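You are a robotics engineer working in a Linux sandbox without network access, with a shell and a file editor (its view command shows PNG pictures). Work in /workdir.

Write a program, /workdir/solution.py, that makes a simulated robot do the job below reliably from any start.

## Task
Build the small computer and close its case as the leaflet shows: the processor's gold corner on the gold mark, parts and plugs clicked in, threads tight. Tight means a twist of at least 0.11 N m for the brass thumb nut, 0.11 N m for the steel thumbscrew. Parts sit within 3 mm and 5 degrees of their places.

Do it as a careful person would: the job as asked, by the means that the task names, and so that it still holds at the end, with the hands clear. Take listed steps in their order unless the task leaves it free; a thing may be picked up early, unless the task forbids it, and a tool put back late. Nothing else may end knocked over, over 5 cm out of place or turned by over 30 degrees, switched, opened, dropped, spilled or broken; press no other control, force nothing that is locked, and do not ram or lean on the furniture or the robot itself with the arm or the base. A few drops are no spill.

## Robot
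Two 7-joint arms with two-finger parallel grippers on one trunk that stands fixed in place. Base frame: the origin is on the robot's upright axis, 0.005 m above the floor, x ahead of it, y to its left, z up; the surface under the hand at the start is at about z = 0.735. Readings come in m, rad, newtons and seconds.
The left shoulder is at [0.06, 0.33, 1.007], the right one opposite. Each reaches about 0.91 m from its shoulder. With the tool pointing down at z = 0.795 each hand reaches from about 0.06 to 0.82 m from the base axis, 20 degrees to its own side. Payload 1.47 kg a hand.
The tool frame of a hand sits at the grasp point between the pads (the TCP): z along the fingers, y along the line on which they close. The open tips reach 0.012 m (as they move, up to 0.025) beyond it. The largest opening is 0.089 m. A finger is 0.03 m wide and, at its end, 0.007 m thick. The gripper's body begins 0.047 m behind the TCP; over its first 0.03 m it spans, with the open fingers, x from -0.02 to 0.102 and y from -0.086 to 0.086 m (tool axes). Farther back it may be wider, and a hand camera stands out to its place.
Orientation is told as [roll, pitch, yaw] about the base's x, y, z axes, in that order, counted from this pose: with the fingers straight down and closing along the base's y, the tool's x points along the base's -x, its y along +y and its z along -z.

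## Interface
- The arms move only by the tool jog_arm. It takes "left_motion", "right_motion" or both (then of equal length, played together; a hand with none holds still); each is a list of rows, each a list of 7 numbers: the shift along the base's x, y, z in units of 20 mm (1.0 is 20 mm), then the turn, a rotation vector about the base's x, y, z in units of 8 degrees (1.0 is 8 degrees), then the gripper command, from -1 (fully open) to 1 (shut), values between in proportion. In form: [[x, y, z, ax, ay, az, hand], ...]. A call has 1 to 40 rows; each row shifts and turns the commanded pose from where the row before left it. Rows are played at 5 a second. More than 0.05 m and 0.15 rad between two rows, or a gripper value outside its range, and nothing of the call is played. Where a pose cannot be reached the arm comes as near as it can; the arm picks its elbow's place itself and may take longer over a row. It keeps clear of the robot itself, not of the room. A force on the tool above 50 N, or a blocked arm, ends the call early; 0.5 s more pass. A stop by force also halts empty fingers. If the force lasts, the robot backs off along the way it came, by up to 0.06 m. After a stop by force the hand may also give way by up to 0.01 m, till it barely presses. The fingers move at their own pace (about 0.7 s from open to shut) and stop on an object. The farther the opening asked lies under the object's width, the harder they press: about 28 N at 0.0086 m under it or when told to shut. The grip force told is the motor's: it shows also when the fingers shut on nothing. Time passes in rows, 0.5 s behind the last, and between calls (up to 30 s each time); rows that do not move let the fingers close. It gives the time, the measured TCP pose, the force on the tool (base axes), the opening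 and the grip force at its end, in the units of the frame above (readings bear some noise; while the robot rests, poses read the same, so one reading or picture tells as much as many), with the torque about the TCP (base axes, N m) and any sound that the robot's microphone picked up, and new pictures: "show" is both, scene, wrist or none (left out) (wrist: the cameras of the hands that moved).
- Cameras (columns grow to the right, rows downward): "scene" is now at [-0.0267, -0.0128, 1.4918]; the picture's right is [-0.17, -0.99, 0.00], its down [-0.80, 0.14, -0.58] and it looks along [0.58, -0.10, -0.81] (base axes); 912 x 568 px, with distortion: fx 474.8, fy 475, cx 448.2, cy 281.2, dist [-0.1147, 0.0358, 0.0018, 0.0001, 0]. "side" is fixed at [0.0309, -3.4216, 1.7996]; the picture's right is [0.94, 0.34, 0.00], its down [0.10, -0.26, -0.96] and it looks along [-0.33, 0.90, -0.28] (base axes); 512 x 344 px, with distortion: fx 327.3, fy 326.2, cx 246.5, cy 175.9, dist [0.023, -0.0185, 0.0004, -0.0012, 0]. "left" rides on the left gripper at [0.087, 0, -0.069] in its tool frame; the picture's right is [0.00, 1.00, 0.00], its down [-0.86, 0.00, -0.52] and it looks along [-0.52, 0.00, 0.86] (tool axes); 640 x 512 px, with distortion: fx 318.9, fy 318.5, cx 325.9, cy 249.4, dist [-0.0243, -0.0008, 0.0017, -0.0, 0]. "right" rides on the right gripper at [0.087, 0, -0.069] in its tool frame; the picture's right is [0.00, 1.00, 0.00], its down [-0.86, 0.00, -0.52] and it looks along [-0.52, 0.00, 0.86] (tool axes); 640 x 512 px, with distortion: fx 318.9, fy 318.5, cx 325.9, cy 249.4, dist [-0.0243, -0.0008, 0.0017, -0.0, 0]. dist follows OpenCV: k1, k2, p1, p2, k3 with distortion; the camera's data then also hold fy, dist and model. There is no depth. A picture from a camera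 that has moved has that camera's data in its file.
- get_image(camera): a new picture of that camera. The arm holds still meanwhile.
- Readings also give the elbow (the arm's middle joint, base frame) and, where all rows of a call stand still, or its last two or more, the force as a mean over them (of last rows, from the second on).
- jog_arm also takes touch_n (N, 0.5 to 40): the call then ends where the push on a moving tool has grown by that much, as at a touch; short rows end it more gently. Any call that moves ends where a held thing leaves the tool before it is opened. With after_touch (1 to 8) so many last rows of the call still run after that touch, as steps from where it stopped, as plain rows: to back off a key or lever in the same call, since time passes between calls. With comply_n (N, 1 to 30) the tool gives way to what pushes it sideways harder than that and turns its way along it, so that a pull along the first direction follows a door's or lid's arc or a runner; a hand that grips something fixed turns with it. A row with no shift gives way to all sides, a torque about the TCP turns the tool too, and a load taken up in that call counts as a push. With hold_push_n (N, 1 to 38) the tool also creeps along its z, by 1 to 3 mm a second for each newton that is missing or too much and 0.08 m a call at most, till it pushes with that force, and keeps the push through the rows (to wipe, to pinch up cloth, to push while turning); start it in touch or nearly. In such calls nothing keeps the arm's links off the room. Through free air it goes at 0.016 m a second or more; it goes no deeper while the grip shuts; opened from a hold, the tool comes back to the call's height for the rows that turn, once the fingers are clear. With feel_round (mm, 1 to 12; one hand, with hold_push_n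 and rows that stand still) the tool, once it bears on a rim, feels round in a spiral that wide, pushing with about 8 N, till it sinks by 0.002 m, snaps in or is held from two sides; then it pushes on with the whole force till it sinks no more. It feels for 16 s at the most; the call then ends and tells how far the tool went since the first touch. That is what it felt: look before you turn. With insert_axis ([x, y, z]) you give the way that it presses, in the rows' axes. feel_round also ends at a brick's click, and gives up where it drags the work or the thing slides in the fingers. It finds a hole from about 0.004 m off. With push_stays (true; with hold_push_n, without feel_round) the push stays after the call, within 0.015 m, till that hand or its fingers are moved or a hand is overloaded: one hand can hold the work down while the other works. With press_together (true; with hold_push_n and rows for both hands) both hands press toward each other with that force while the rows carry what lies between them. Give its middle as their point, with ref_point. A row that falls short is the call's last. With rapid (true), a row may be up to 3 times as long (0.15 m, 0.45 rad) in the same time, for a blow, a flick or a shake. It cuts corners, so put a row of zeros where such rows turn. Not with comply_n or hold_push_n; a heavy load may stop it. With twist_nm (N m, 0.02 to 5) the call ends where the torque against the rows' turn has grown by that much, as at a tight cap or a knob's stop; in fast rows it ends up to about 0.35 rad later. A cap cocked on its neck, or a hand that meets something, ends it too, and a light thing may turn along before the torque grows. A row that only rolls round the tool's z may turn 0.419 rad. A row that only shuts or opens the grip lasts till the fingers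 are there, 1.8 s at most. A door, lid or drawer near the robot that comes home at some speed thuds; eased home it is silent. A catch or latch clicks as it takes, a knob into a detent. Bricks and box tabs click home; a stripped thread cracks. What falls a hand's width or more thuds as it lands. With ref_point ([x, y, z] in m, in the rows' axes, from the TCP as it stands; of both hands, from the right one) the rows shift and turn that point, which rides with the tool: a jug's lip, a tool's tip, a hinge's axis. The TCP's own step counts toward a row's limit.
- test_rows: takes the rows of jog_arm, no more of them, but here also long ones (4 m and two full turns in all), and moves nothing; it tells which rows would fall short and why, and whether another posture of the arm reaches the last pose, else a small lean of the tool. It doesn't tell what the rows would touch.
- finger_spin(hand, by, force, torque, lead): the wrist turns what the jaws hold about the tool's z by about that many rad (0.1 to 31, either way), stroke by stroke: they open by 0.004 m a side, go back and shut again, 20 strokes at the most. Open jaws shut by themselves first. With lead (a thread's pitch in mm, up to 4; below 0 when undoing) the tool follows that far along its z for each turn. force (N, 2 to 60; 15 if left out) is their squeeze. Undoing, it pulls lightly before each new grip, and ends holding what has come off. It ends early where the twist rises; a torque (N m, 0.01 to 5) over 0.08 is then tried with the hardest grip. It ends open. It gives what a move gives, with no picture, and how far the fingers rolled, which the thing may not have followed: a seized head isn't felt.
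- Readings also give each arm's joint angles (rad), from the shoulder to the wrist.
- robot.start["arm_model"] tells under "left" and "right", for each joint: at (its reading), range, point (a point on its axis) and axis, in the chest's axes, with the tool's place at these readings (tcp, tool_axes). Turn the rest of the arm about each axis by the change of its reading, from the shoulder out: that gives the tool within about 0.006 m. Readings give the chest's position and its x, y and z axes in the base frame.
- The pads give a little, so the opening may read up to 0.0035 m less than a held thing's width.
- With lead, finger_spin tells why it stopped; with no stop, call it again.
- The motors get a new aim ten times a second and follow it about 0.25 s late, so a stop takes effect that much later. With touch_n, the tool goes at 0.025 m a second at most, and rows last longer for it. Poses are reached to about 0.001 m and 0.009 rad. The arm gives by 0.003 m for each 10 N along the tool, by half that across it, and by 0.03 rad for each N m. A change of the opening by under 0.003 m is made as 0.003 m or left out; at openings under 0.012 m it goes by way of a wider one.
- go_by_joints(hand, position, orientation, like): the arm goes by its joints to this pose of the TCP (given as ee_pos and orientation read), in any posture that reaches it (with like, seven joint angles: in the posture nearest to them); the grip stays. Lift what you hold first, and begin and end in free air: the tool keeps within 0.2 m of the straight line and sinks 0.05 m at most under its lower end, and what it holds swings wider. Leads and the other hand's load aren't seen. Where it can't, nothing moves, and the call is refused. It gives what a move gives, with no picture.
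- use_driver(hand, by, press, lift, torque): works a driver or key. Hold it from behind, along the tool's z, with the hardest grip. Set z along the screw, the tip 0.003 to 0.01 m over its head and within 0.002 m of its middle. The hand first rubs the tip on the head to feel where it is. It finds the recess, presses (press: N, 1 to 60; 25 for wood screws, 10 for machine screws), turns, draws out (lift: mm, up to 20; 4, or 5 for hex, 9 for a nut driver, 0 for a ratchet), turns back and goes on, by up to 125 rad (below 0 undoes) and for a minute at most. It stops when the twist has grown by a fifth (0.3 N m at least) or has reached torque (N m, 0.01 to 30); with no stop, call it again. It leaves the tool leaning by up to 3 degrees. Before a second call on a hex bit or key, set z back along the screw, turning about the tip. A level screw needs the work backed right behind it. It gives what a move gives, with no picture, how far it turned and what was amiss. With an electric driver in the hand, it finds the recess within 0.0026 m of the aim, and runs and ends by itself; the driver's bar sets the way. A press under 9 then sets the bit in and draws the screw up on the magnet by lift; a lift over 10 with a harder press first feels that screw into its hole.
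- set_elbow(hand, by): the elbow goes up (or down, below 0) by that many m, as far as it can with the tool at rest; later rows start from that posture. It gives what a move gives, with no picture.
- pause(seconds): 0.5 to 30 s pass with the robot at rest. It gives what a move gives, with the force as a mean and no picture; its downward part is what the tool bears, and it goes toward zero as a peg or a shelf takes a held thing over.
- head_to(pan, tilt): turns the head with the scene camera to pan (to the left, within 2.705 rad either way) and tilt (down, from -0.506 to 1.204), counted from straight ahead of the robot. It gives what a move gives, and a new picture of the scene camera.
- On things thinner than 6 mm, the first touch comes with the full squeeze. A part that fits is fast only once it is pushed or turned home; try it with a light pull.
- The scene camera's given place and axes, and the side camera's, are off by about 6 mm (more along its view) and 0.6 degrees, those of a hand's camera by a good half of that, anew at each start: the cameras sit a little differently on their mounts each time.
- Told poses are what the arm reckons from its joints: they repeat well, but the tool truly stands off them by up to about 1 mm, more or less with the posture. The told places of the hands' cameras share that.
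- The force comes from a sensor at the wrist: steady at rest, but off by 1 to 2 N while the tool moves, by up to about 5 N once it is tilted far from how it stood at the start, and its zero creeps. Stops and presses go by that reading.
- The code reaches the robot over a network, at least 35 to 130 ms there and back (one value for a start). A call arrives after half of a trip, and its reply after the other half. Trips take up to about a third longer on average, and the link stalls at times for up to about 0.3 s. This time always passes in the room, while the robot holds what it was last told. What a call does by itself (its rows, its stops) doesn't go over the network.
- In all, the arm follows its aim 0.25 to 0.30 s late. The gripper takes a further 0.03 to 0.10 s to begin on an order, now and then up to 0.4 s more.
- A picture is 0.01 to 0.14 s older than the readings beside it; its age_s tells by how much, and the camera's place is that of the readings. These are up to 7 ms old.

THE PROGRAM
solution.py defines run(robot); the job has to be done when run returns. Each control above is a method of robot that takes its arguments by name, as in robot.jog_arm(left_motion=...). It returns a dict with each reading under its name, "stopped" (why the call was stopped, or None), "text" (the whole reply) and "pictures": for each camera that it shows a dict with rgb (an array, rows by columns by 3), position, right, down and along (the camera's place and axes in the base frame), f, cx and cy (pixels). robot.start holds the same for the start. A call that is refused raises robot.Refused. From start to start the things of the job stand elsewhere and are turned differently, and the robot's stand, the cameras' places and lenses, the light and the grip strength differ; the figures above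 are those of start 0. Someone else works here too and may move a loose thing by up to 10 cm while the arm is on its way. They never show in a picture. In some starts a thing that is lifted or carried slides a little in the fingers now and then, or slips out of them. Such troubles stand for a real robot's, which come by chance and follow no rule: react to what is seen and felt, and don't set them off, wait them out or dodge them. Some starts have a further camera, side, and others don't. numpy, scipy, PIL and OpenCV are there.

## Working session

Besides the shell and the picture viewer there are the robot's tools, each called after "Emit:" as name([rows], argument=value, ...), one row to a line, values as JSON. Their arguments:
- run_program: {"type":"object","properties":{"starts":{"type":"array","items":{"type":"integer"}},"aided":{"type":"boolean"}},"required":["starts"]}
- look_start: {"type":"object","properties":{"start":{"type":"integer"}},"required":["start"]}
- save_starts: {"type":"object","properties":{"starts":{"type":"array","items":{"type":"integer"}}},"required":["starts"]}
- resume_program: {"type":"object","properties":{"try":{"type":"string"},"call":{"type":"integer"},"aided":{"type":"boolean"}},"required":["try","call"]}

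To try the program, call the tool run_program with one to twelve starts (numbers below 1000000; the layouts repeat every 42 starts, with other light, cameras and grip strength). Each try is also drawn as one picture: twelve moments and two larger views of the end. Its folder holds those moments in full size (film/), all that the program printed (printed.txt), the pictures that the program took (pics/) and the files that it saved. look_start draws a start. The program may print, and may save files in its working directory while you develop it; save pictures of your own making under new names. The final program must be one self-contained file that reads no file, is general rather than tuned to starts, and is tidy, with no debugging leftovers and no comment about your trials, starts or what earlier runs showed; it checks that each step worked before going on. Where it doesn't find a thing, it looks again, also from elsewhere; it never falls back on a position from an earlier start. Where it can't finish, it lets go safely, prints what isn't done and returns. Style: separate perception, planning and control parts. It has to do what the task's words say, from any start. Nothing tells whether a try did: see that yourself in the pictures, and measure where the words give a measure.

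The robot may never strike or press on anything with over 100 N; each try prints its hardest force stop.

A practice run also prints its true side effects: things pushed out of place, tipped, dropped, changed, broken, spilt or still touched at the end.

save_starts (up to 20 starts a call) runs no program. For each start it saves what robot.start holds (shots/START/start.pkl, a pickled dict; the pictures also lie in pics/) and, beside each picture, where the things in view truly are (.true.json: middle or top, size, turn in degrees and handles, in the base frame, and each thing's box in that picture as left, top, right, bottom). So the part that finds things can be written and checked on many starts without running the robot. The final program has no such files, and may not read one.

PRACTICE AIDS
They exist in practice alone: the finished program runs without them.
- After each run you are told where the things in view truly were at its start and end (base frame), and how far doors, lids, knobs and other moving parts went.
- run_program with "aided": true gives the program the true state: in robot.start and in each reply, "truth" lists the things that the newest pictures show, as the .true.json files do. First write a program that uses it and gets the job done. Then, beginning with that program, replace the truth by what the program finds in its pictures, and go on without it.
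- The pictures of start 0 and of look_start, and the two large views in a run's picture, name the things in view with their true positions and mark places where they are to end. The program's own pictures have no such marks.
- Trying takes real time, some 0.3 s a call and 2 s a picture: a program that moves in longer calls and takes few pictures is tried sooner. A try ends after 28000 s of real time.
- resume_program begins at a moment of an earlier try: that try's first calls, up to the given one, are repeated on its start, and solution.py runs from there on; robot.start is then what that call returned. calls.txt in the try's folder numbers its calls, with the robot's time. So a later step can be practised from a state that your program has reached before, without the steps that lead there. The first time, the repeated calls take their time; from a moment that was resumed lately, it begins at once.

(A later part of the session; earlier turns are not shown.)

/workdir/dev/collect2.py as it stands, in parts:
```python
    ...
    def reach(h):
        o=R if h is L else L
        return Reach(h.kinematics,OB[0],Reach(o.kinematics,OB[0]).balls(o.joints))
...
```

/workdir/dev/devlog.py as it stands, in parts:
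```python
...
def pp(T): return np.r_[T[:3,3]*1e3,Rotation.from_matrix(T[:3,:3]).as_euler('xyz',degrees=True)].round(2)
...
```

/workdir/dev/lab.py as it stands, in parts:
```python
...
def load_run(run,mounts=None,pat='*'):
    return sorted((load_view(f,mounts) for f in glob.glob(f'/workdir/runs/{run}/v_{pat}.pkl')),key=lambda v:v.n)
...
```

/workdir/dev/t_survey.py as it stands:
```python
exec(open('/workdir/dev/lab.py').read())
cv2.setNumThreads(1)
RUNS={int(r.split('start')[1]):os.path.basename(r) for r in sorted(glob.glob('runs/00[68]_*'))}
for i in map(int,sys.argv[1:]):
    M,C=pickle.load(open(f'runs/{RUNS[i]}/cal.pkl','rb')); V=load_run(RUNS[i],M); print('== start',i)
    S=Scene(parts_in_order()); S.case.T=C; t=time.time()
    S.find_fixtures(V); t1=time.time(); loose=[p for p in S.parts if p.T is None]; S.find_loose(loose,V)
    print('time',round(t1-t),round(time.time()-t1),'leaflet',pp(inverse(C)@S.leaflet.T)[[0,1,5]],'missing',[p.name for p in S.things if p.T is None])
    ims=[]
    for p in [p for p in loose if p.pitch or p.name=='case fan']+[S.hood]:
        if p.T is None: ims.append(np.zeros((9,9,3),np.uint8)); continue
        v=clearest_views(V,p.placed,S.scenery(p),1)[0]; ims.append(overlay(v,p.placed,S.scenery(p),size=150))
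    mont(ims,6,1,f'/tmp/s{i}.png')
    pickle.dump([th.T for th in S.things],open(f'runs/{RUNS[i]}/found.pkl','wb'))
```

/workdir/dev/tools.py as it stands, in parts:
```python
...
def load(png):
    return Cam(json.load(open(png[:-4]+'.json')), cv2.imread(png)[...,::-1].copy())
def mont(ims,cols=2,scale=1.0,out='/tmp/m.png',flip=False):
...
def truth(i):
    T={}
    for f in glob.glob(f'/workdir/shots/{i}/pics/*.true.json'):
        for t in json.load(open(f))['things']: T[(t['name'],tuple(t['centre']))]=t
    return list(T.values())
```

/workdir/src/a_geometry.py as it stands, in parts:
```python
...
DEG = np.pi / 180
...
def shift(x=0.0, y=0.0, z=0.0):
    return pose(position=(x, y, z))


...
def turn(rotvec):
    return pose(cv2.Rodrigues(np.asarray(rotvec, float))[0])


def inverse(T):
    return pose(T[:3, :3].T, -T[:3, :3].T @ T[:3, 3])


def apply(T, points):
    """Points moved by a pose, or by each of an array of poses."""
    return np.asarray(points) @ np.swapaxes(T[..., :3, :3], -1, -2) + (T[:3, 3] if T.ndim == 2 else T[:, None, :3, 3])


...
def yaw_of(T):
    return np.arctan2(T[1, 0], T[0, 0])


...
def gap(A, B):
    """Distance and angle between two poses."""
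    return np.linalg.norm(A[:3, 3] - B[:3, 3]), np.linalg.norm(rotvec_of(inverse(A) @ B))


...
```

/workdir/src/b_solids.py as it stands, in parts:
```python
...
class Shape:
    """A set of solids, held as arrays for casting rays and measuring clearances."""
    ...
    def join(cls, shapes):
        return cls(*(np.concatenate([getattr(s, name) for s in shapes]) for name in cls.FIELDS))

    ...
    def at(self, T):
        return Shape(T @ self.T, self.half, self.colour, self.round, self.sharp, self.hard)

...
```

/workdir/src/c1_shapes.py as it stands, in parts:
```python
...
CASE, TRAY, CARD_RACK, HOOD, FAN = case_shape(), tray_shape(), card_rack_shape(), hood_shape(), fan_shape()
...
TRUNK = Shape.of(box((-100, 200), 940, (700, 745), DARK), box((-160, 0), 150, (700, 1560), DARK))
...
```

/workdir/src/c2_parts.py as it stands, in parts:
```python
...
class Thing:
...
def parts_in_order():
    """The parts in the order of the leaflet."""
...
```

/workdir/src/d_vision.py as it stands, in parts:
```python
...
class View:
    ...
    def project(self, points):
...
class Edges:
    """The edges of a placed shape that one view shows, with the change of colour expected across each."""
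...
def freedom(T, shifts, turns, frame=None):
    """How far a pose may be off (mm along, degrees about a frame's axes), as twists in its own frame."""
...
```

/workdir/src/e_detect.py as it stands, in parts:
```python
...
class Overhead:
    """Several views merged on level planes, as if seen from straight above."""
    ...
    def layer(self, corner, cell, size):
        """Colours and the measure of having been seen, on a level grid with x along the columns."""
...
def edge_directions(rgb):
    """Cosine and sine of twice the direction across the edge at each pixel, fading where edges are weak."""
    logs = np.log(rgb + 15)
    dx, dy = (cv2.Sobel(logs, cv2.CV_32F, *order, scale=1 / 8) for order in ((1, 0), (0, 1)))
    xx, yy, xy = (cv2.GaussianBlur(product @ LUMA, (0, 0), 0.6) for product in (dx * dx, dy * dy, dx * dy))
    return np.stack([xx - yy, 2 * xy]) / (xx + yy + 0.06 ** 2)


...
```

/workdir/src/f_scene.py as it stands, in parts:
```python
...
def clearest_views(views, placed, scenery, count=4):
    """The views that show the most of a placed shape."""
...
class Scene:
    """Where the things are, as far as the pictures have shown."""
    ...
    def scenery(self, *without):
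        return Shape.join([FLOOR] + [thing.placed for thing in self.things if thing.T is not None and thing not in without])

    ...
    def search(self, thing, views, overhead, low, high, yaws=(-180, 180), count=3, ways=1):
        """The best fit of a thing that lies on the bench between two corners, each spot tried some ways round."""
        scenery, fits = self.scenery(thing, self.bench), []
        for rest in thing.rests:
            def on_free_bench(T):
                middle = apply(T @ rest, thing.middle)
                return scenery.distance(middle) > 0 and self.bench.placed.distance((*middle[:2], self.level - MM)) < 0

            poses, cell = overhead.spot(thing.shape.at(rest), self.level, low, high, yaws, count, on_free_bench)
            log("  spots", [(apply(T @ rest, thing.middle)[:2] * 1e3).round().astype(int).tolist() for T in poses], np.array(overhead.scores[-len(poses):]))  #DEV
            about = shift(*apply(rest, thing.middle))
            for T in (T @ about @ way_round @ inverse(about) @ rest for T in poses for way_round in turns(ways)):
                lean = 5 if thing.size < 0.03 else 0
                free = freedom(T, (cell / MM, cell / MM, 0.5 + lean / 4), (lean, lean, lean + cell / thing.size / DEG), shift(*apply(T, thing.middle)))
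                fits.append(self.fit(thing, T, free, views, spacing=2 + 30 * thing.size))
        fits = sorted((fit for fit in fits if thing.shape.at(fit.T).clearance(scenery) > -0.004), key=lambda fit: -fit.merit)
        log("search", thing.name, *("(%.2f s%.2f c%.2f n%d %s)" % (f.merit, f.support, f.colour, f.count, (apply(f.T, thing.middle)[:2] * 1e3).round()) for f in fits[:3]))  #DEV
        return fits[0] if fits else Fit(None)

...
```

View /workdir/start0/pics/000_scene.png

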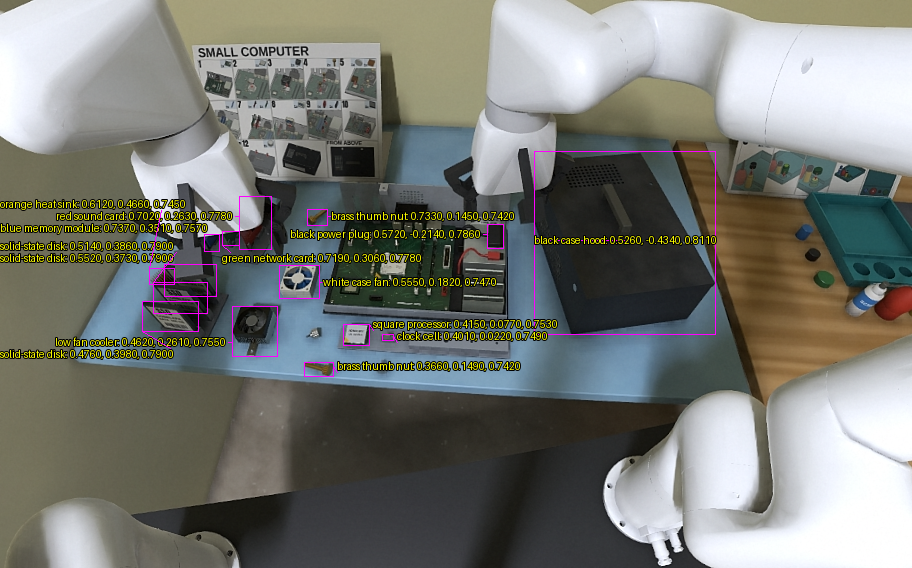

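```bash
cd /workdir && sed -i 's/for rest in thing.rests:/for rest in thing.rests():/' src/f_scene.py && export OMP_NUM_THREADS=1 OPENBLAS_NUM_THREADS=1; (python3 dev/t_survey.py 0 1 2 3 4 5 > /tmp/a.out 2>&1 &  python3 dev/t_survey.py 6 7 8 9 10 11 > /tmp/b.out 2>&1; wait); cat /tmp/a.out /tmp/b.out | grep -E "==|nut|screw|time|Error" | cut -c1-170
```

```text
== start 0
search rear thumb nut (0.74 s0.65 c0.84 n191 [366. 149.]) (0.70 s0.71 c0.69 n169 [734. 145.]) (0.18 s0.28 c0.33 n148 [622. 469.])
search front thumb nut (0.70 s0.71 c0.69 n169 [734. 145.]) (0.18 s0.28 c0.33 n148 [622. 469.])
search left thumbscrew (0.60 s0.50 c0.90 n214 [350.  37.]) (0.54 s0.46 c0.87 n220 [350.  37.]) (0.43 s0.44 c0.69 n78 [422. 263.])
search right thumbscrew (0.43 s0.44 c0.69 n78 [422. 263.]) (0.40 s0.39 c0.74 n93 [425. 266.]) (0.37 s0.35 c0.75 n90 [424. 265.])
time 4 26 leaflet [243.9  326.22   1.35] missing []
== start 1
search rear thumb nut (0.63 s0.64 c0.69 n214 [312.   8.]) (0.60 s0.56 c0.78 n231 [373. -86.]) (0.26 s0.36 c0.42 n250 [458. 132.])
search front thumb nut (0.60 s0.56 c0.78 n231 [373. -86.]) (0.26 s0.36 c0.42 n250 [458. 132.]) (0.24 s0.30 c0.48 n236 [378. -48.])
search left thumbscrew (0.54 s0.50 c0.79 n169 [ 284. -111.]) (0.51 s0.46 c0.80 n148 [ 262. -255.]) (0.43 s0.38 c0.83 n107 [ 259. -257.])
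search right thumbscrew (0.51 s0.46 c0.80 n148 [ 262. -255.]) (0.43 s0.38 c0.83 n107 [ 259. -257.]) (0.38 s0.36 c0.76 n127 [ 272. -257.])
time 4 24 leaflet [229.1  340.82   7.4 ] missing []
== start 2
search rear thumb nut (0.75 s0.70 c0.77 n187 [ 469. -308.]) (0.72 s0.65 c0.82 n210 [409.  30.]) (0.31 s0.37 c0.55 n240 [471. 133.])
search front thumb nut (0.72 s0.65 c0.82 n210 [409.  30.]) (0.31 s0.37 c0.55 n240 [471. 133.]) (0.00 s0.00 c0.00 n0 [ 723. -681.])
search left thumbscrew (0.46 s0.41 c0.83 n169 [396.  86.]) (0.40 s0.41 c0.67 n122 [396.  84.]) (0.34 s0.36 c0.66 n132 [399.  88.])
search right thumbscrew (0.27 s0.37 c0.42 n102 [417. 158.]) (0.25 s0.23 c0.77 n150 [483. 175.]) (0.20 s0.18 c0.78 n185 [484. 175.])
time 4 28 leaflet [214.76 379.14   1.36] missing ['disk holder', 'rear disk', 'middle disk', 'front disk']
== start 3
search rear thumb nut (0.75 s0.70 c0.77 n184 [ 435. -202.]) (0.63 s0.61 c0.73 n214 [301. 189.]) (0.25 s0.32 c0.48 n245 [348. 232.])
search front thumb nut (0.63 s0.61 c0.73 n214 [301. 189.]) (0.25 s0.32 c0.48 n245 [348. 232.])
search left thumbscrew (0.59 s0.54 c0.79 n149 [ 365. -203.]) (0.37 s0.38 c0.67 n125 [ 371. -200.]) (0.36 s0.34 c0.74 n196 [ 372. -200.])
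search right thumbscrew (0.48 s0.46 c0.75 n133 [ 537. -200.]) (0.41 s0.40 c0.73 n153 [ 543. -195.]) (0.38 s0.37 c0.73 n155 [ 538. -196.])
time 4 32 leaflet [241.32 243.74   4.97] missing ['card holder', 'disk holder', 'left memory module', 'right memory module', 'middle disk', 'front disk']
== start 4
search rear thumb nut (0.77 s0.74 c0.74 n211 [ 459. -186.]) (0.67 s0.65 c0.73 n215 [ 405. -136.]) (0.23 s0.29 c0.48 n223 [409. 236.])
search front thumb nut (0.67 s0.65 c0.73 n215 [ 405. -136.]) (0.23 s0.29 c0.48 n223 [409. 236.])
search left thumbscrew (0.52 s0.47 c0.81 n220 [337. 216.]) (0.51 s0.45 c0.84 n219 [ 518. -204.]) (0.37 s0.36 c0.74 n263 [ 516. -201.])
search right thumbscrew (0.51 s0.45 c0.84 n219 [ 518. -204.]) (0.37 s0.36 c0.74 n263 [ 516. -201.]) (0.37 s0.37 c0.70 n143 [ 515. -203.])
time 4 24 leaflet [246.18 307.67  -1.19] missing []
== start 5
search rear thumb nut (0.71 s0.66 c0.78 n237 [397. -69.]) (0.70 s0.67 c0.74 n221 [ 415. -216.]) (0.26 s0.38 c0.39 n224 [700. 185.])
search front thumb nut (0.70 s0.67 c0.74 n221 [ 415. -216.]) (0.26 s0.38 c0.39 n224 [700. 185.]) (0.19 s0.26 c0.41 n171 [ 483. -291.])
search left thumbscrew (0.40 s0.37 c0.77 n116 [828. -73.]) (0.36 s0.41 c0.57 n91 [529. 274.]) (0.35 s0.36 c0.67 n73 [527. 274.])
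search right thumbscrew (0.36 s0.41 c0.57 n91 [529. 274.]) (0.35 s0.36 c0.67 n73 [527. 274.]) (0.32 s0.30 c0.77 n134 [ 508. -298.])
time 4 22 leaflet [227.06 292.78   1.72] missing []
== start 6
search rear thumb nut (0.73 s0.70 c0.75 n148 [ 259. -316.]) (0.64 s0.57 c0.84 n236 [318.  71.]) (0.18 s0.28 c0.33 n179 [ 721. -101.])
search front thumb nut (0.64 s0.57 c0.84 n236 [318.  71.]) (0.19 s0.23 c0.52 n157 [943.  75.]) (0.18 s0.28 c0.33 n179 [ 721. -101.])
search left thumbscrew (0.67 s0.58 c0.86 n179 [ 718. -113.]) (0.47 s0.40 c0.88 n42 [376. 271.]) (0.44 s0.37 c0.90 n34 [377. 271.])
search right thumbscrew (0.47 s0.40 c0.88 n42 [376. 271.]) (0.44 s0.37 c0.90 n34 [377. 271.]) (0.39 s0.34 c0.85 n38 [378. 273.])
time 4 24 leaflet [230.95 398.94   1.44] missing []
== start 7
search rear thumb nut (0.66 s0.63 c0.75 n225 [306. 159.]) (0.54 s0.59 c0.61 n217 [ 394. -230.]) (0.31 s0.34 c0.60 n224 [556. 237.])
search front thumb nut (0.54 s0.59 c0.61 n217 [ 394. -230.]) (0.31 s0.34 c0.60 n224 [556. 237.])
search left thumbscrew (0.42 s0.38 c0.82 n147 [ 813. -132.]) (0.34 s0.30 c0.83 n98 [ 819. -132.]) (0.34 s0.31 c0.79 n105 [ 820. -131.])
search right thumbscrew (0.33 s0.31 c0.76 n64 [365. 243.]) (0.28 s0.25 c0.79 n127 [ 697. -280.]) (0.25 s0.23 c0.77 n150 [ 697. -277.])
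time 4 23 leaflet [209.72 285.36   1.89] missing []
== start 8
search rear thumb nut (0.90 s0.77 c0.87 n166 [515. 367.]) (0.56 s0.57 c0.68 n214 [482. -34.]) (0.22 s0.27 c0.53 n191 [518. 282.])
search front thumb nut (0.56 s0.57 c0.68 n214 [482. -34.]) (0.22 s0.27 c0.53 n191 [518. 282.])
search left thumbscrew (0.37 s0.35 c0.78 n159 [ 426. -170.]) (0.32 s0.29 c0.80 n139 [492. 194.]) (0.28 s0.26 c0.79 n187 [ 433. -165.])
search right thumbscrew (0.40 s0.35 c0.83 n52 [870. 347.]) (0.34 s0.30 c0.84 n47 [870. 349.]) (0.34 s0.30 c0.83 n69 [870. 346.])
time 4 27 leaflet [232.2  407.26   1.96] missing ['card holder', 'left memory module', 'right memory module', 'network card']
== start 9
search rear thumb nut (0.63 s0.64 c0.69 n236 [ 331. -160.]) (0.49 s0.54 c0.62 n151 [292. 238.]) (0.19 s0.27 c0.42 n233 [506. 152.])
search front thumb nut (0.49 s0.54 c0.62 n151 [292. 238.]) (0.19 s0.27 c0.42 n233 [506. 152.])
search left thumbscrew (0.60 s0.60 c0.69 n173 [ 426. -248.]) (0.58 s0.59 c0.69 n155 [ 369. -275.]) (0.36 s0.39 c0.64 n123 [ 372. -273.])
search right thumbscrew (0.58 s0.59 c0.69 n155 [ 369. -275.]) (0.36 s0.39 c0.64 n123 [ 372. -273.]) (0.34 s0.35 c0.66 n158 [ 378. -274.])
time 4 27 leaflet [198.   404.81  -6.51] missing ['disk holder', 'rear disk', 'middle disk', 'front disk']
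== start 10
search rear thumb nut (0.69 s0.66 c0.74 n218 [ 453. -185.]) (0.53 s0.52 c0.73 n237 [413. -13.]) (0.20 s0.28 c0.44 n227 [422. 176.])
search front thumb nut (0.53 s0.52 c0.73 n237 [413. -13.]) (0.20 s0.28 c0.44 n227 [422. 176.])
search left thumbscrew (0.47 s0.41 c0.83 n208 [342. -79.]) (0.38 s0.35 c0.78 n210 [ 437. -249.]) (0.36 s0.33 c0.79 n160 [ 436. -250.])
search right thumbscrew (0.38 s0.35 c0.78 n210 [ 437. -249.]) (0.36 s0.33 c0.79 n160 [ 436. -250.]) (0.34 s0.32 c0.77 n117 [ 434. -248.])
time 4 29 leaflet [236.42 325.26   0.7 ] missing ['disk holder', 'middle disk', 'front disk']
== start 11
search rear thumb nut (0.66 s0.67 c0.69 n234 [ 373. -153.]) (0.61 s0.57 c0.76 n227 [ 331. -100.]) (0.15 s0.27 c0.26 n21 [729. 405.])
search front thumb nut (0.61 s0.57 c0.76 n227 [ 331. -100.]) (0.15 s0.27 c0.26 n21 [729. 405.])
search left thumbscrew (0.40 s0.35 c0.86 n33 [742. 468.]) (0.40 s0.34 c0.85 n25 [740. 396.]) (0.35 s0.31 c0.83 n35 [742. 432.])
search right thumbscrew (0.55 s0.50 c0.80 n186 [552. 219.]) (0.40 s0.34 c0.85 n25 [740. 396.]) (0.35 s0.31 c0.83 n35 [742. 432.])
time 4 27 leaflet [223.08 382.7   -5.13] missing ['card holder', 'left memory module', 'right memory module']
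```

```bash
cd /workdir && cat /tmp/a.out /tmp/b.out | grep -E -B1 "==|holder \(|holder$" | grep -v "^--" | grep -v ^time | cut -c1-150; cat dev/tools.py | head -40
```

```text
== start 0
  spots [[726, 321], [698, 335]] [0.19 0.13]
search card holder (0.45 s0.55 c0.52 n848 [728. 325.]) (0.14 s0.22 c0.35 n811 [687. 342.])
  spots [[513, 385], [554, 370]] [0.25 0.2 ]
search disk holder (0.49 s0.58 c0.55 n1413 [514. 386.]) (0.31 s0.37 c0.55 n1480 [552. 374.])
== start 1
  spots [[650, 193], [622, 202]] [0.21 0.14]
search card holder (0.47 s0.53 c0.59 n1218 [649. 190.]) (0.22 s0.28 c0.48 n1331 [631. 197.])
  spots [[445, 361], [666, 181]] [0.2 0.2]
search disk holder (0.46 s0.53 c0.57 n1157 [445. 362.])
== start 2
  spots [[686, 268], [574, 375]] [0.15 0.13]
search card holder (0.40 s0.47 c0.55 n1003 [679. 265.]) (0.04 s0.07 c0.31 n1056 [577. 370.])
  spots [[705, 261], [505, 220]] [0.17 0.17]
search disk holder (0.07 s0.09 c0.47 n1205 [507. 221.])
== start 3
  spots [[421, 444], [524, 444]] [0.14 0.14]
search card holder (0.14 s0.21 c0.35 n1386 [527. 443.]) (0.06 s0.10 c0.28 n1230 [419. 450.])
  spots [[411, 479], [605, 446]] [0.19 0.17]
search disk holder (0.14 s0.19 c0.42 n1222 [407. 474.]) (0.07 s0.11 c0.40 n1433 [610. 445.])
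== start 4
  spots [[622, 332], [613, 369]] [0.15 0.14]
search card holder (0.32 s0.40 c0.51 n1189 [617. 339.]) (0.15 s0.21 c0.39 n1296 [606. 377.])
  spots [[427, 391], [659, 324]] [0.22 0.16]
search disk holder (0.43 s0.49 c0.58 n1391 [427. 389.]) (0.10 s0.15 c0.40 n950 [665. 326.])
== start 5
  spots [[702, 368], [665, 283]] [0.17 0.14]
search card holder (0.39 s0.50 c0.47 n797 [702. 376.]) (0.06 s0.10 c0.33 n852 [669. 290.])
  spots [[519, 394], [560, 385]] [0.24 0.21]
search disk holder (0.49 s0.56 c0.57 n1513 [519. 395.]) (0.31 s0.36 c0.56 n1621 [558. 388.])
== start 6
  spots [[673, 335], [696, 242]] [0.2  0.14]
search card holder (0.38 s0.45 c0.53 n927 [670. 338.]) (0.07 s0.12 c0.28 n1125 [694. 238.])
  spots [[491, 400], [656, 315]] [0.25 0.23]
search disk holder (0.47 s0.50 c0.65 n1517 [489. 402.])
== start 7
  spots [[581, 371], [539, 366]] [0.2  0.16]
search card holder (0.31 s0.40 c0.49 n1354 [585. 369.]) (0.13 s0.21 c0.35 n1309 [529. 363.])
  spots [[420, 401], [455, 381]] [0.24 0.2 ]
search disk holder (0.41 s0.53 c0.48 n1227 [414. 403.]) (0.15 s0.20 c0.47 n1202 [455. 384.])
== start 8
  spots [[661, 418], [600, 324]] [0.13 0.12]
search card holder (0.07 s0.11 c0.37 n1031 [666. 422.]) (0.05 s0.09 c0.28 n1298 [599. 326.])
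  spots [[614, 462], [612, 288]] [0.21 0.18]
search disk holder (0.39 s0.40 c0.67 n1366 [614. 463.]) (0.12 s0.14 c0.51 n1382 [613. 291.])
== start 9
  spots [[532, 376], [504, 367]] [0.16 0.15]
search card holder (0.37 s0.45 c0.51 n1064 [528. 372.]) (0.20 s0.30 c0.37 n989 [505. 368.])
  spots [[557, 315], [422, 230]] [0.18 0.18]
search disk holder (0.06 s0.10 c0.33 n1115 [423. 236.])
== start 10
  spots [[566, 395], [337, 278]] [0.15 0.12]
search card holder (0.30 s0.39 c0.46 n1286 [568. 396.]) (0.07 s0.11 c0.28 n995 [330. 283.])
  spots [[336, 347], [342, 265]] [0.18 0.16]
search disk holder (0.13 s0.18 c0.39 n986 [341. 344.]) (0.10 s0.14 c0.45 n1286 [336. 270.])
== start 11
  spots [[521, 365], [549, 449]] [0.14 0.13]
search card holder (0.08 s0.12 c0.38 n1272 [551. 442.]) (0.06 s0.11 c0.30 n1178 [524. 372.])
  spots [[501, 475], [534, 463]] [0.25 0.18]
search disk holder (0.51 s0.55 c0.64 n1295 [499. 478.]) (0.10 s0.12 c0.49 n1391 [534. 458.])
import json, pickle, numpy as np, cv2, glob, os
np.set_printoptions(precision=4, suppress=True, linewidth=170)
class Cam:
    def __init__(s, d, rgb=None):
        s.p=np.array(d['position'],float); R=np.array([d['right'],d['down'],d['along']],float).T
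        u,_,vt=np.linalg.svd(R); s.R=u@vt
        s.K=np.array([[d['f'],0,d['cx']],[0,d.get('fy',d['f']),d['cy']],[0,0,1.]]); s.dist=np.array(d.get('dist',[0]*5),float)
        s.rgb=d.get('rgb',rgb)
    def ray(s,uv):
        uv=np.array(uv,float).reshape(-1,1,2); n=cv2.undistortPoints(uv,s.K,s.dist).reshape(-1,2)
        r=np.c_[n,np.ones(len(n))]@s.R.T; return r/np.linalg.norm(r,axis=1,keepdims=True)
    def onz(s,uv,z):
        r=s.ray(uv); return s.p+r*((z-s.p[2])/r[:,2])[:,None]
    def proj(s,P):
        P=(np.array(P,float).reshape(-1,3)-s.p)@s.R
        return cv2.projectPoints(P,np.zeros(3),np.zeros(3),s.K,s.dist)[0].reshape(-1,2)
def load(png):
    return Cam(json.load(open(png[:-4]+'.json')), cv2.imread(png)[...,::-1].copy())
def mont(ims,cols=2,scale=1.0,out='/tmp/m.png',flip=False):
    ims=[cv2.imread(i) if isinstance(i,str) else i for i in ims]
    if flip: ims=[i[::-1,::-1] for i in ims]
    ims=[cv2.resize(i,None,fx=scale,fy=scale,interpolation=cv2.INTER_CUBIC if scale>1 else cv2.INTER_AREA) for i in ims]
    ims=[i if i.ndim==3 else cv2.cvtColor(i,cv2.COLOR_GRAY2BGR) for i in ims]
    h=max(i.shape[0] for i in ims); w=max(i.shape[1] for i in ims); rows=-(-len(ims)//cols)
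    M=np.zeros((rows*h,cols*w,3),np.uint8)
    for k,i in enumerate(ims): M[k//cols*h:k//cols*h+i.shape[0],k%cols*w:k%cols*w+i.shape[1]]=i
    cv2.imwrite(out,M)
def truth(i):
    T={}
    for f in glob.glob(f'/workdir/shots/{i}/pics/*.true.json'):
        for t in json.load(open(f))['things']: T[(t['name'],tuple(t['centre']))]=t
    return list(T.values())
```

```bash
cd /workdir && cat > /tmp/x.py <<'E'
exec(open('/workdir/dev/lab.py').read())
RUNS={int(r.split('start')[1]):os.path.basename(r) for r in sorted(glob.glob('runs/00[68]_*'))}
ims=[]
for i in range(12):
    M,C=pickle.load(open(f'runs/{RUNS[i]}/cal.pkl','rb')); tr=pickle.load(open(f'runs/{RUNS[i]}/truth.pkl','rb'))['truth']
    y=yaw_of(C)/DEG
    f=lambda n:[((apply(inverse(C),t['centre'])*1e3).round().astype(int).tolist(),round(t['yaw']-y)) for t in tr.get(n,[])]
    print(i,round(y),'disk',f('solid-state disk'),'card',f('red sound card'),'screw',f('steel thumbscrew'), [k for k in tr if 'screw' in k])
    if i in (2,3,8,9,10,11):
        V=load_run(RUNS[i],M); O=Overhead(V,[TRUNK,CASE.at(C)])
        rgb,seen=O.layer((0.22,-0.35,C[2,3]+0.01),0.002,(340,500)); ims.append(np.ascontiguousarray(rgb.astype(np.uint8).transpose(1,0,2)[::-1,::-1,::-1]))
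mont(ims,3,1)
E
python3 /tmp/x.py
```

```text
0 -14 disk [([-101, 421, 56], -94), ([-141, 425, 56], -94), ([-181, 428, 56], -94)] card [([70, 350, 44], -99)] screw [] []
1 -10 disk [([-112, 437, 55], -112), ([-149, 452, 55], -112), ([-186, 467, 55], -112)] card [([71, 251, 43], -100)] screw [([-228, -43, 9], 172)] ['steel thumbscrew']
2 6 disk [([-48, 458, 56], -103), ([-87, 467, 56], -103), ([-126, 476, 56], -103)] card [([85, 280, 44], -87)] screw [([-217, 198, 10], -61)] ['steel thumbscrew']
3 6 disk [([-6, 439, 55], -111), ([-44, 454, 55], -111), ([-81, 468, 55], -111)] card [([129, 340, 43], -87)] screw [([20, -231, 9], 27), ([-149, -224, 9], -178)] ['steel thumbscrew']
4 14 disk [([-11, 412, 55], -60), ([-46, 393, 55], -60), ([-81, 373, 55], -60)] card [([128, 234, 43], -88)] screw [([-105, -206, 9], -113)] ['steel thumbscrew']
5 -8 disk [([-121, 417, 54], -93), ([-161, 418, 54], -93), ([-201, 420, 54], -93)] card [([30, 358, 42], -85)] screw [([203, -4, 9], -91), ([-90, -271, 9], 85)] ['steel thumbscrew']
6 -11 disk [([-70, 442, 55], -71), ([-108, 429, 55], -71), ([-145, 415, 55], -71)] card [([85, 334, 43], -88)] screw [] []
7 7 disk [([-38, 416, 55], -122), ([-72, 438, 55], -122), ([-106, 459, 55], -122)] card [([94, 317, 43], -89)] screw [([114, -266, 8], 47), ([253, -142, 8], 130)] ['steel thumbscrew']
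8 -14 disk [([-102, 468, 56], -66), ([-138, 452, 56], -66), ([-175, 435, 56], -66)] card [([75, 337, 45], -86)] screw [] []
9 10 disk [([-112, 430, 55], -104), ([-151, 440, 55], -104), ([-190, 450, 55], -104)] card [([82, 362, 43], -85)] screw [([-196, -181, 9], 115), ([-136, -166, 7], -38)] ['steel thumbscrew']
10 12 disk [([-105, 414, 56], -99), ([-144, 421, 56], -99), ([-184, 427, 56], -99)] card [([121, 348, 44], -71)] screw [] []
11 -8 disk [([-83, 470, 55], -84), ([-122, 465, 55], -84), ([-162, 462, 55], -84)] card [([74, 357, 43], -81)] screw [] []
```

View /tmp/m.png

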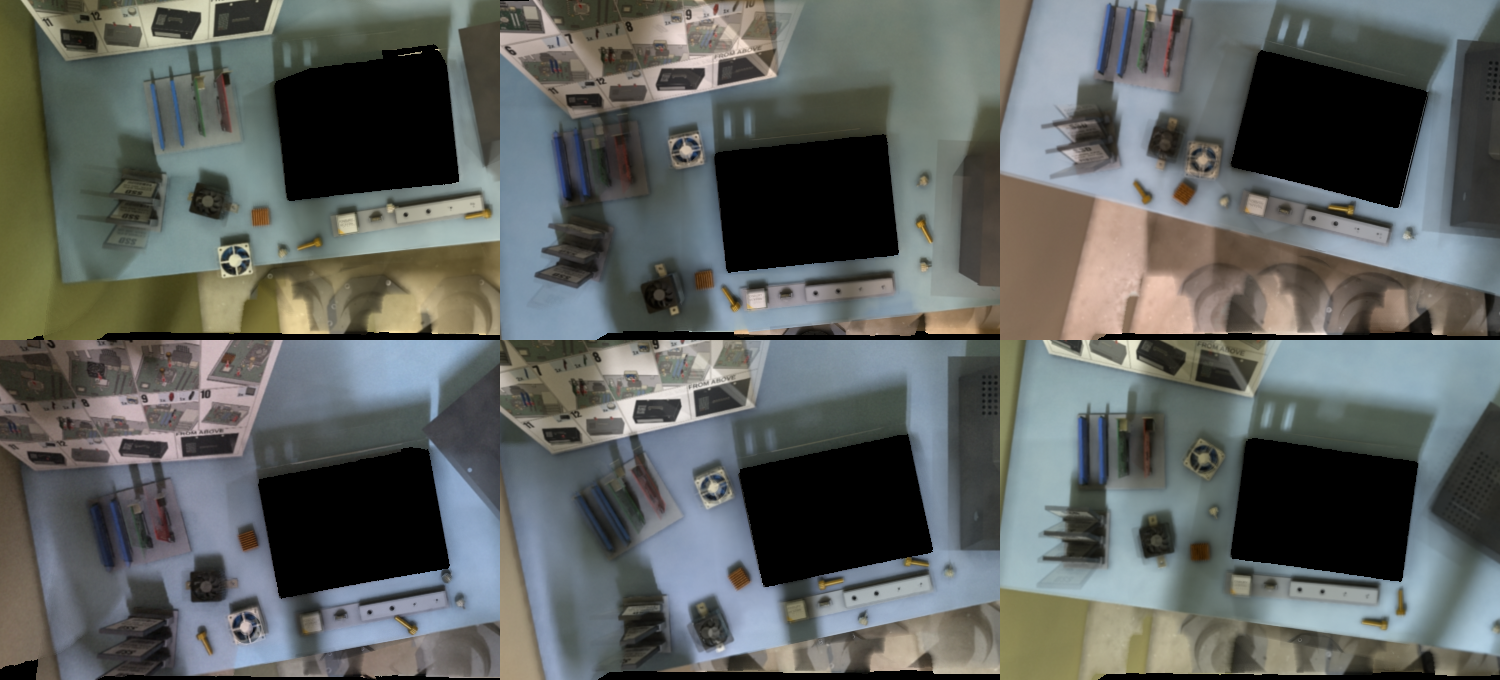

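```bash
cd /workdir && cat > /tmp/x.py <<'E'
exec(open('/workdir/dev/lab.py').read())
cv2.setNumThreads(1)
RUNS={int(r.split('start')[1]):os.path.basename(r) for r in sorted(glob.glob('runs/00[68]_*'))}
def sweep(shape, guess, reach, leeway, views, scenery, count=3):
    """brute force on oriented edges"""
    xs,ys=np.arange(-reach[0],reach[0],0.004),np.arange(-reach[1],reach[1],0.004)
    offs=np.array([(x,y,0) for x in xs for y in ys])@guess[:3,:3].T
    maps=[]
    for v in views:
        d=edge_directions(v.rgb.astype(np.float32))
        maps.append(np.dstack([cv2.GaussianBlur(p,(0,0),1.0)-cv2.GaussianBlur(p,(0,0),4) for p in d]))
    res=[]
    for yaw in np.arange(-leeway,leeway+1,3):
        T=guess@turn(Z*yaw*DEG); score=0
        for v,m in zip(views,maps):
            e=Edges(v,shape.at(T),scenery,14)
            px=v.project(offs[:,None]+e.points).astype(np.float32)
            a=2*np.arctan2(e.normal[:,1],e.normal[:,0])
            s=cv2.remap(m,px,None,cv2.INTER_LINEAR)
            score=score+(s[...,0]@(np.cos(a)*e.weight)+s[...,1]@(np.sin(a)*e.weight))/e.weight.sum()
        k=score.argmax(); res.append((score[k],yaw,shift(*offs[k])@T))
    res.sort(key=lambda r:-r[0]); return res
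for i in map(int,sys.argv[1:]):
    M,C=pickle.load(open(f'runs/{RUNS[i]}/cal.pkl','rb')); V=load_run(RUNS[i],M,'*survey')
    S=Scene(parts_in_order()); S.case.T=C; S.bench.T=C@BENCH_BY_CASE
    for thing,g,lee in ((S.card_rack,C@shift(0.08,0.37),30),(S.disk_rack,C@shift(-0.1,0.43),45)):
        t=time.time()
        held = [part.shape.at(part.home[1]) for part in S.parts if part.home and part.home[0] == thing.name]
        sh=Shape.join([thing.shape,*held]); vs=clearest_views(V,sh.at(g),S.scenery(),2)
        r=sweep(sh,g,(0.12,0.13),lee,vs,S.scenery())
        far=[x for x in r if gap(x[2],r[0][2])[0]>0.015 or abs(x[1]-r[0][1])>9][0]
        f=S.fit(Thing('a',sh),r[0][2],freedom(r[0][2],(3,3,0.5),(0,0,2)),V)
        print(i,thing.name,'%.3f next %.3f'%(r[0][0],far[0]),pp(inverse(C)@r[0][2])[[0,1,5]],'fit %.2f'%f.support,'t %.1f'%(time.time()-t))
E
export OMP_NUM_THREADS=1 OPENBLAS_NUM_THREADS=1; (python3 /tmp/x.py 0 1 2 3 4 5 > /tmp/a.out 2>&1 &  python3 /tmp/x.py 6 7 8 9 10 11 > /tmp/b.out 2>&1; wait); cat /tmp/a.out /tmp/b.out
```

```text
0 card holder 0.246 next 0.153 [ 80. 416.  -9.] fit 0.45 t 1.1
0 disk holder 0.367 next 0.113 [-140.  424.   -3.] fit 0.59 t 2.3
1 card holder 0.337 next 0.112 [ 80. 320.  -9.] fit 0.42 t 1.5
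1 disk holder 0.279 next 0.138 [-148.  452.  -21.] fit 0.51 t 1.9
2 card holder 0.324 next 0.095 [ 80. 348.   3.] fit 0.37 t 1.2
2 disk holder 0.418 next 0.208 [-88. 464. -15.] fit 0.59 t 1.9
3 card holder 0.336 next 0.122 [128. 408.   3.] fit 0.42 t 1.8
3 disk holder 0.277 next 0.111 [-40. 456. -21.] fit 0.53 t 2.3
4 card holder 0.190 next 0.103 [124. 300.   3.] fit 0.41 t 1.8
4 disk holder 0.375 next 0.111 [-48. 392.  30.] fit 0.48 t 2.2
5 card holder 0.362 next 0.161 [ 24. 424.   3.] fit 0.46 t 1.0
5 disk holder 0.383 next 0.177 [-160.  416.   -3.] fit 0.58 t 2.3
6 card holder 0.333 next 0.117 [ 80. 404.   3.] fit 0.40 t 1.3
6 disk holder 0.323 next 0.108 [-108.  432.   18.] fit 0.48 t 2.0
7 card holder 0.281 next 0.106 [ 96. 384.   0.] fit 0.40 t 1.8
7 disk holder 0.408 next 0.145 [-72. 436. -33.] fit 0.53 t 2.0
8 card holder 0.287 next 0.160 [ 68. 408.   3.] fit 0.38 t 1.3
8 disk holder 0.334 next 0.165 [-136.  448.   24.] fit 0.48 t 2.0
9 card holder 0.329 next 0.126 [ 76. 428.   6.] fit 0.42 t 1.5
9 disk holder 0.346 next 0.338 [-112.  432.  -15.] fit 0.38 t 1.3
10 card holder 0.293 next 0.109 [100. 412.  18.] fit 0.38 t 1.8
10 disk holder 0.345 next 0.167 [-144.  420.   -9.] fit 0.56 t 1.9
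11 card holder 0.327 next 0.120 [ 64. 424.   9.] fit 0.42 t 1.3
11 disk holder 0.362 next 0.124 [-124.  468.    6.] fit 0.57 t 2.1
```

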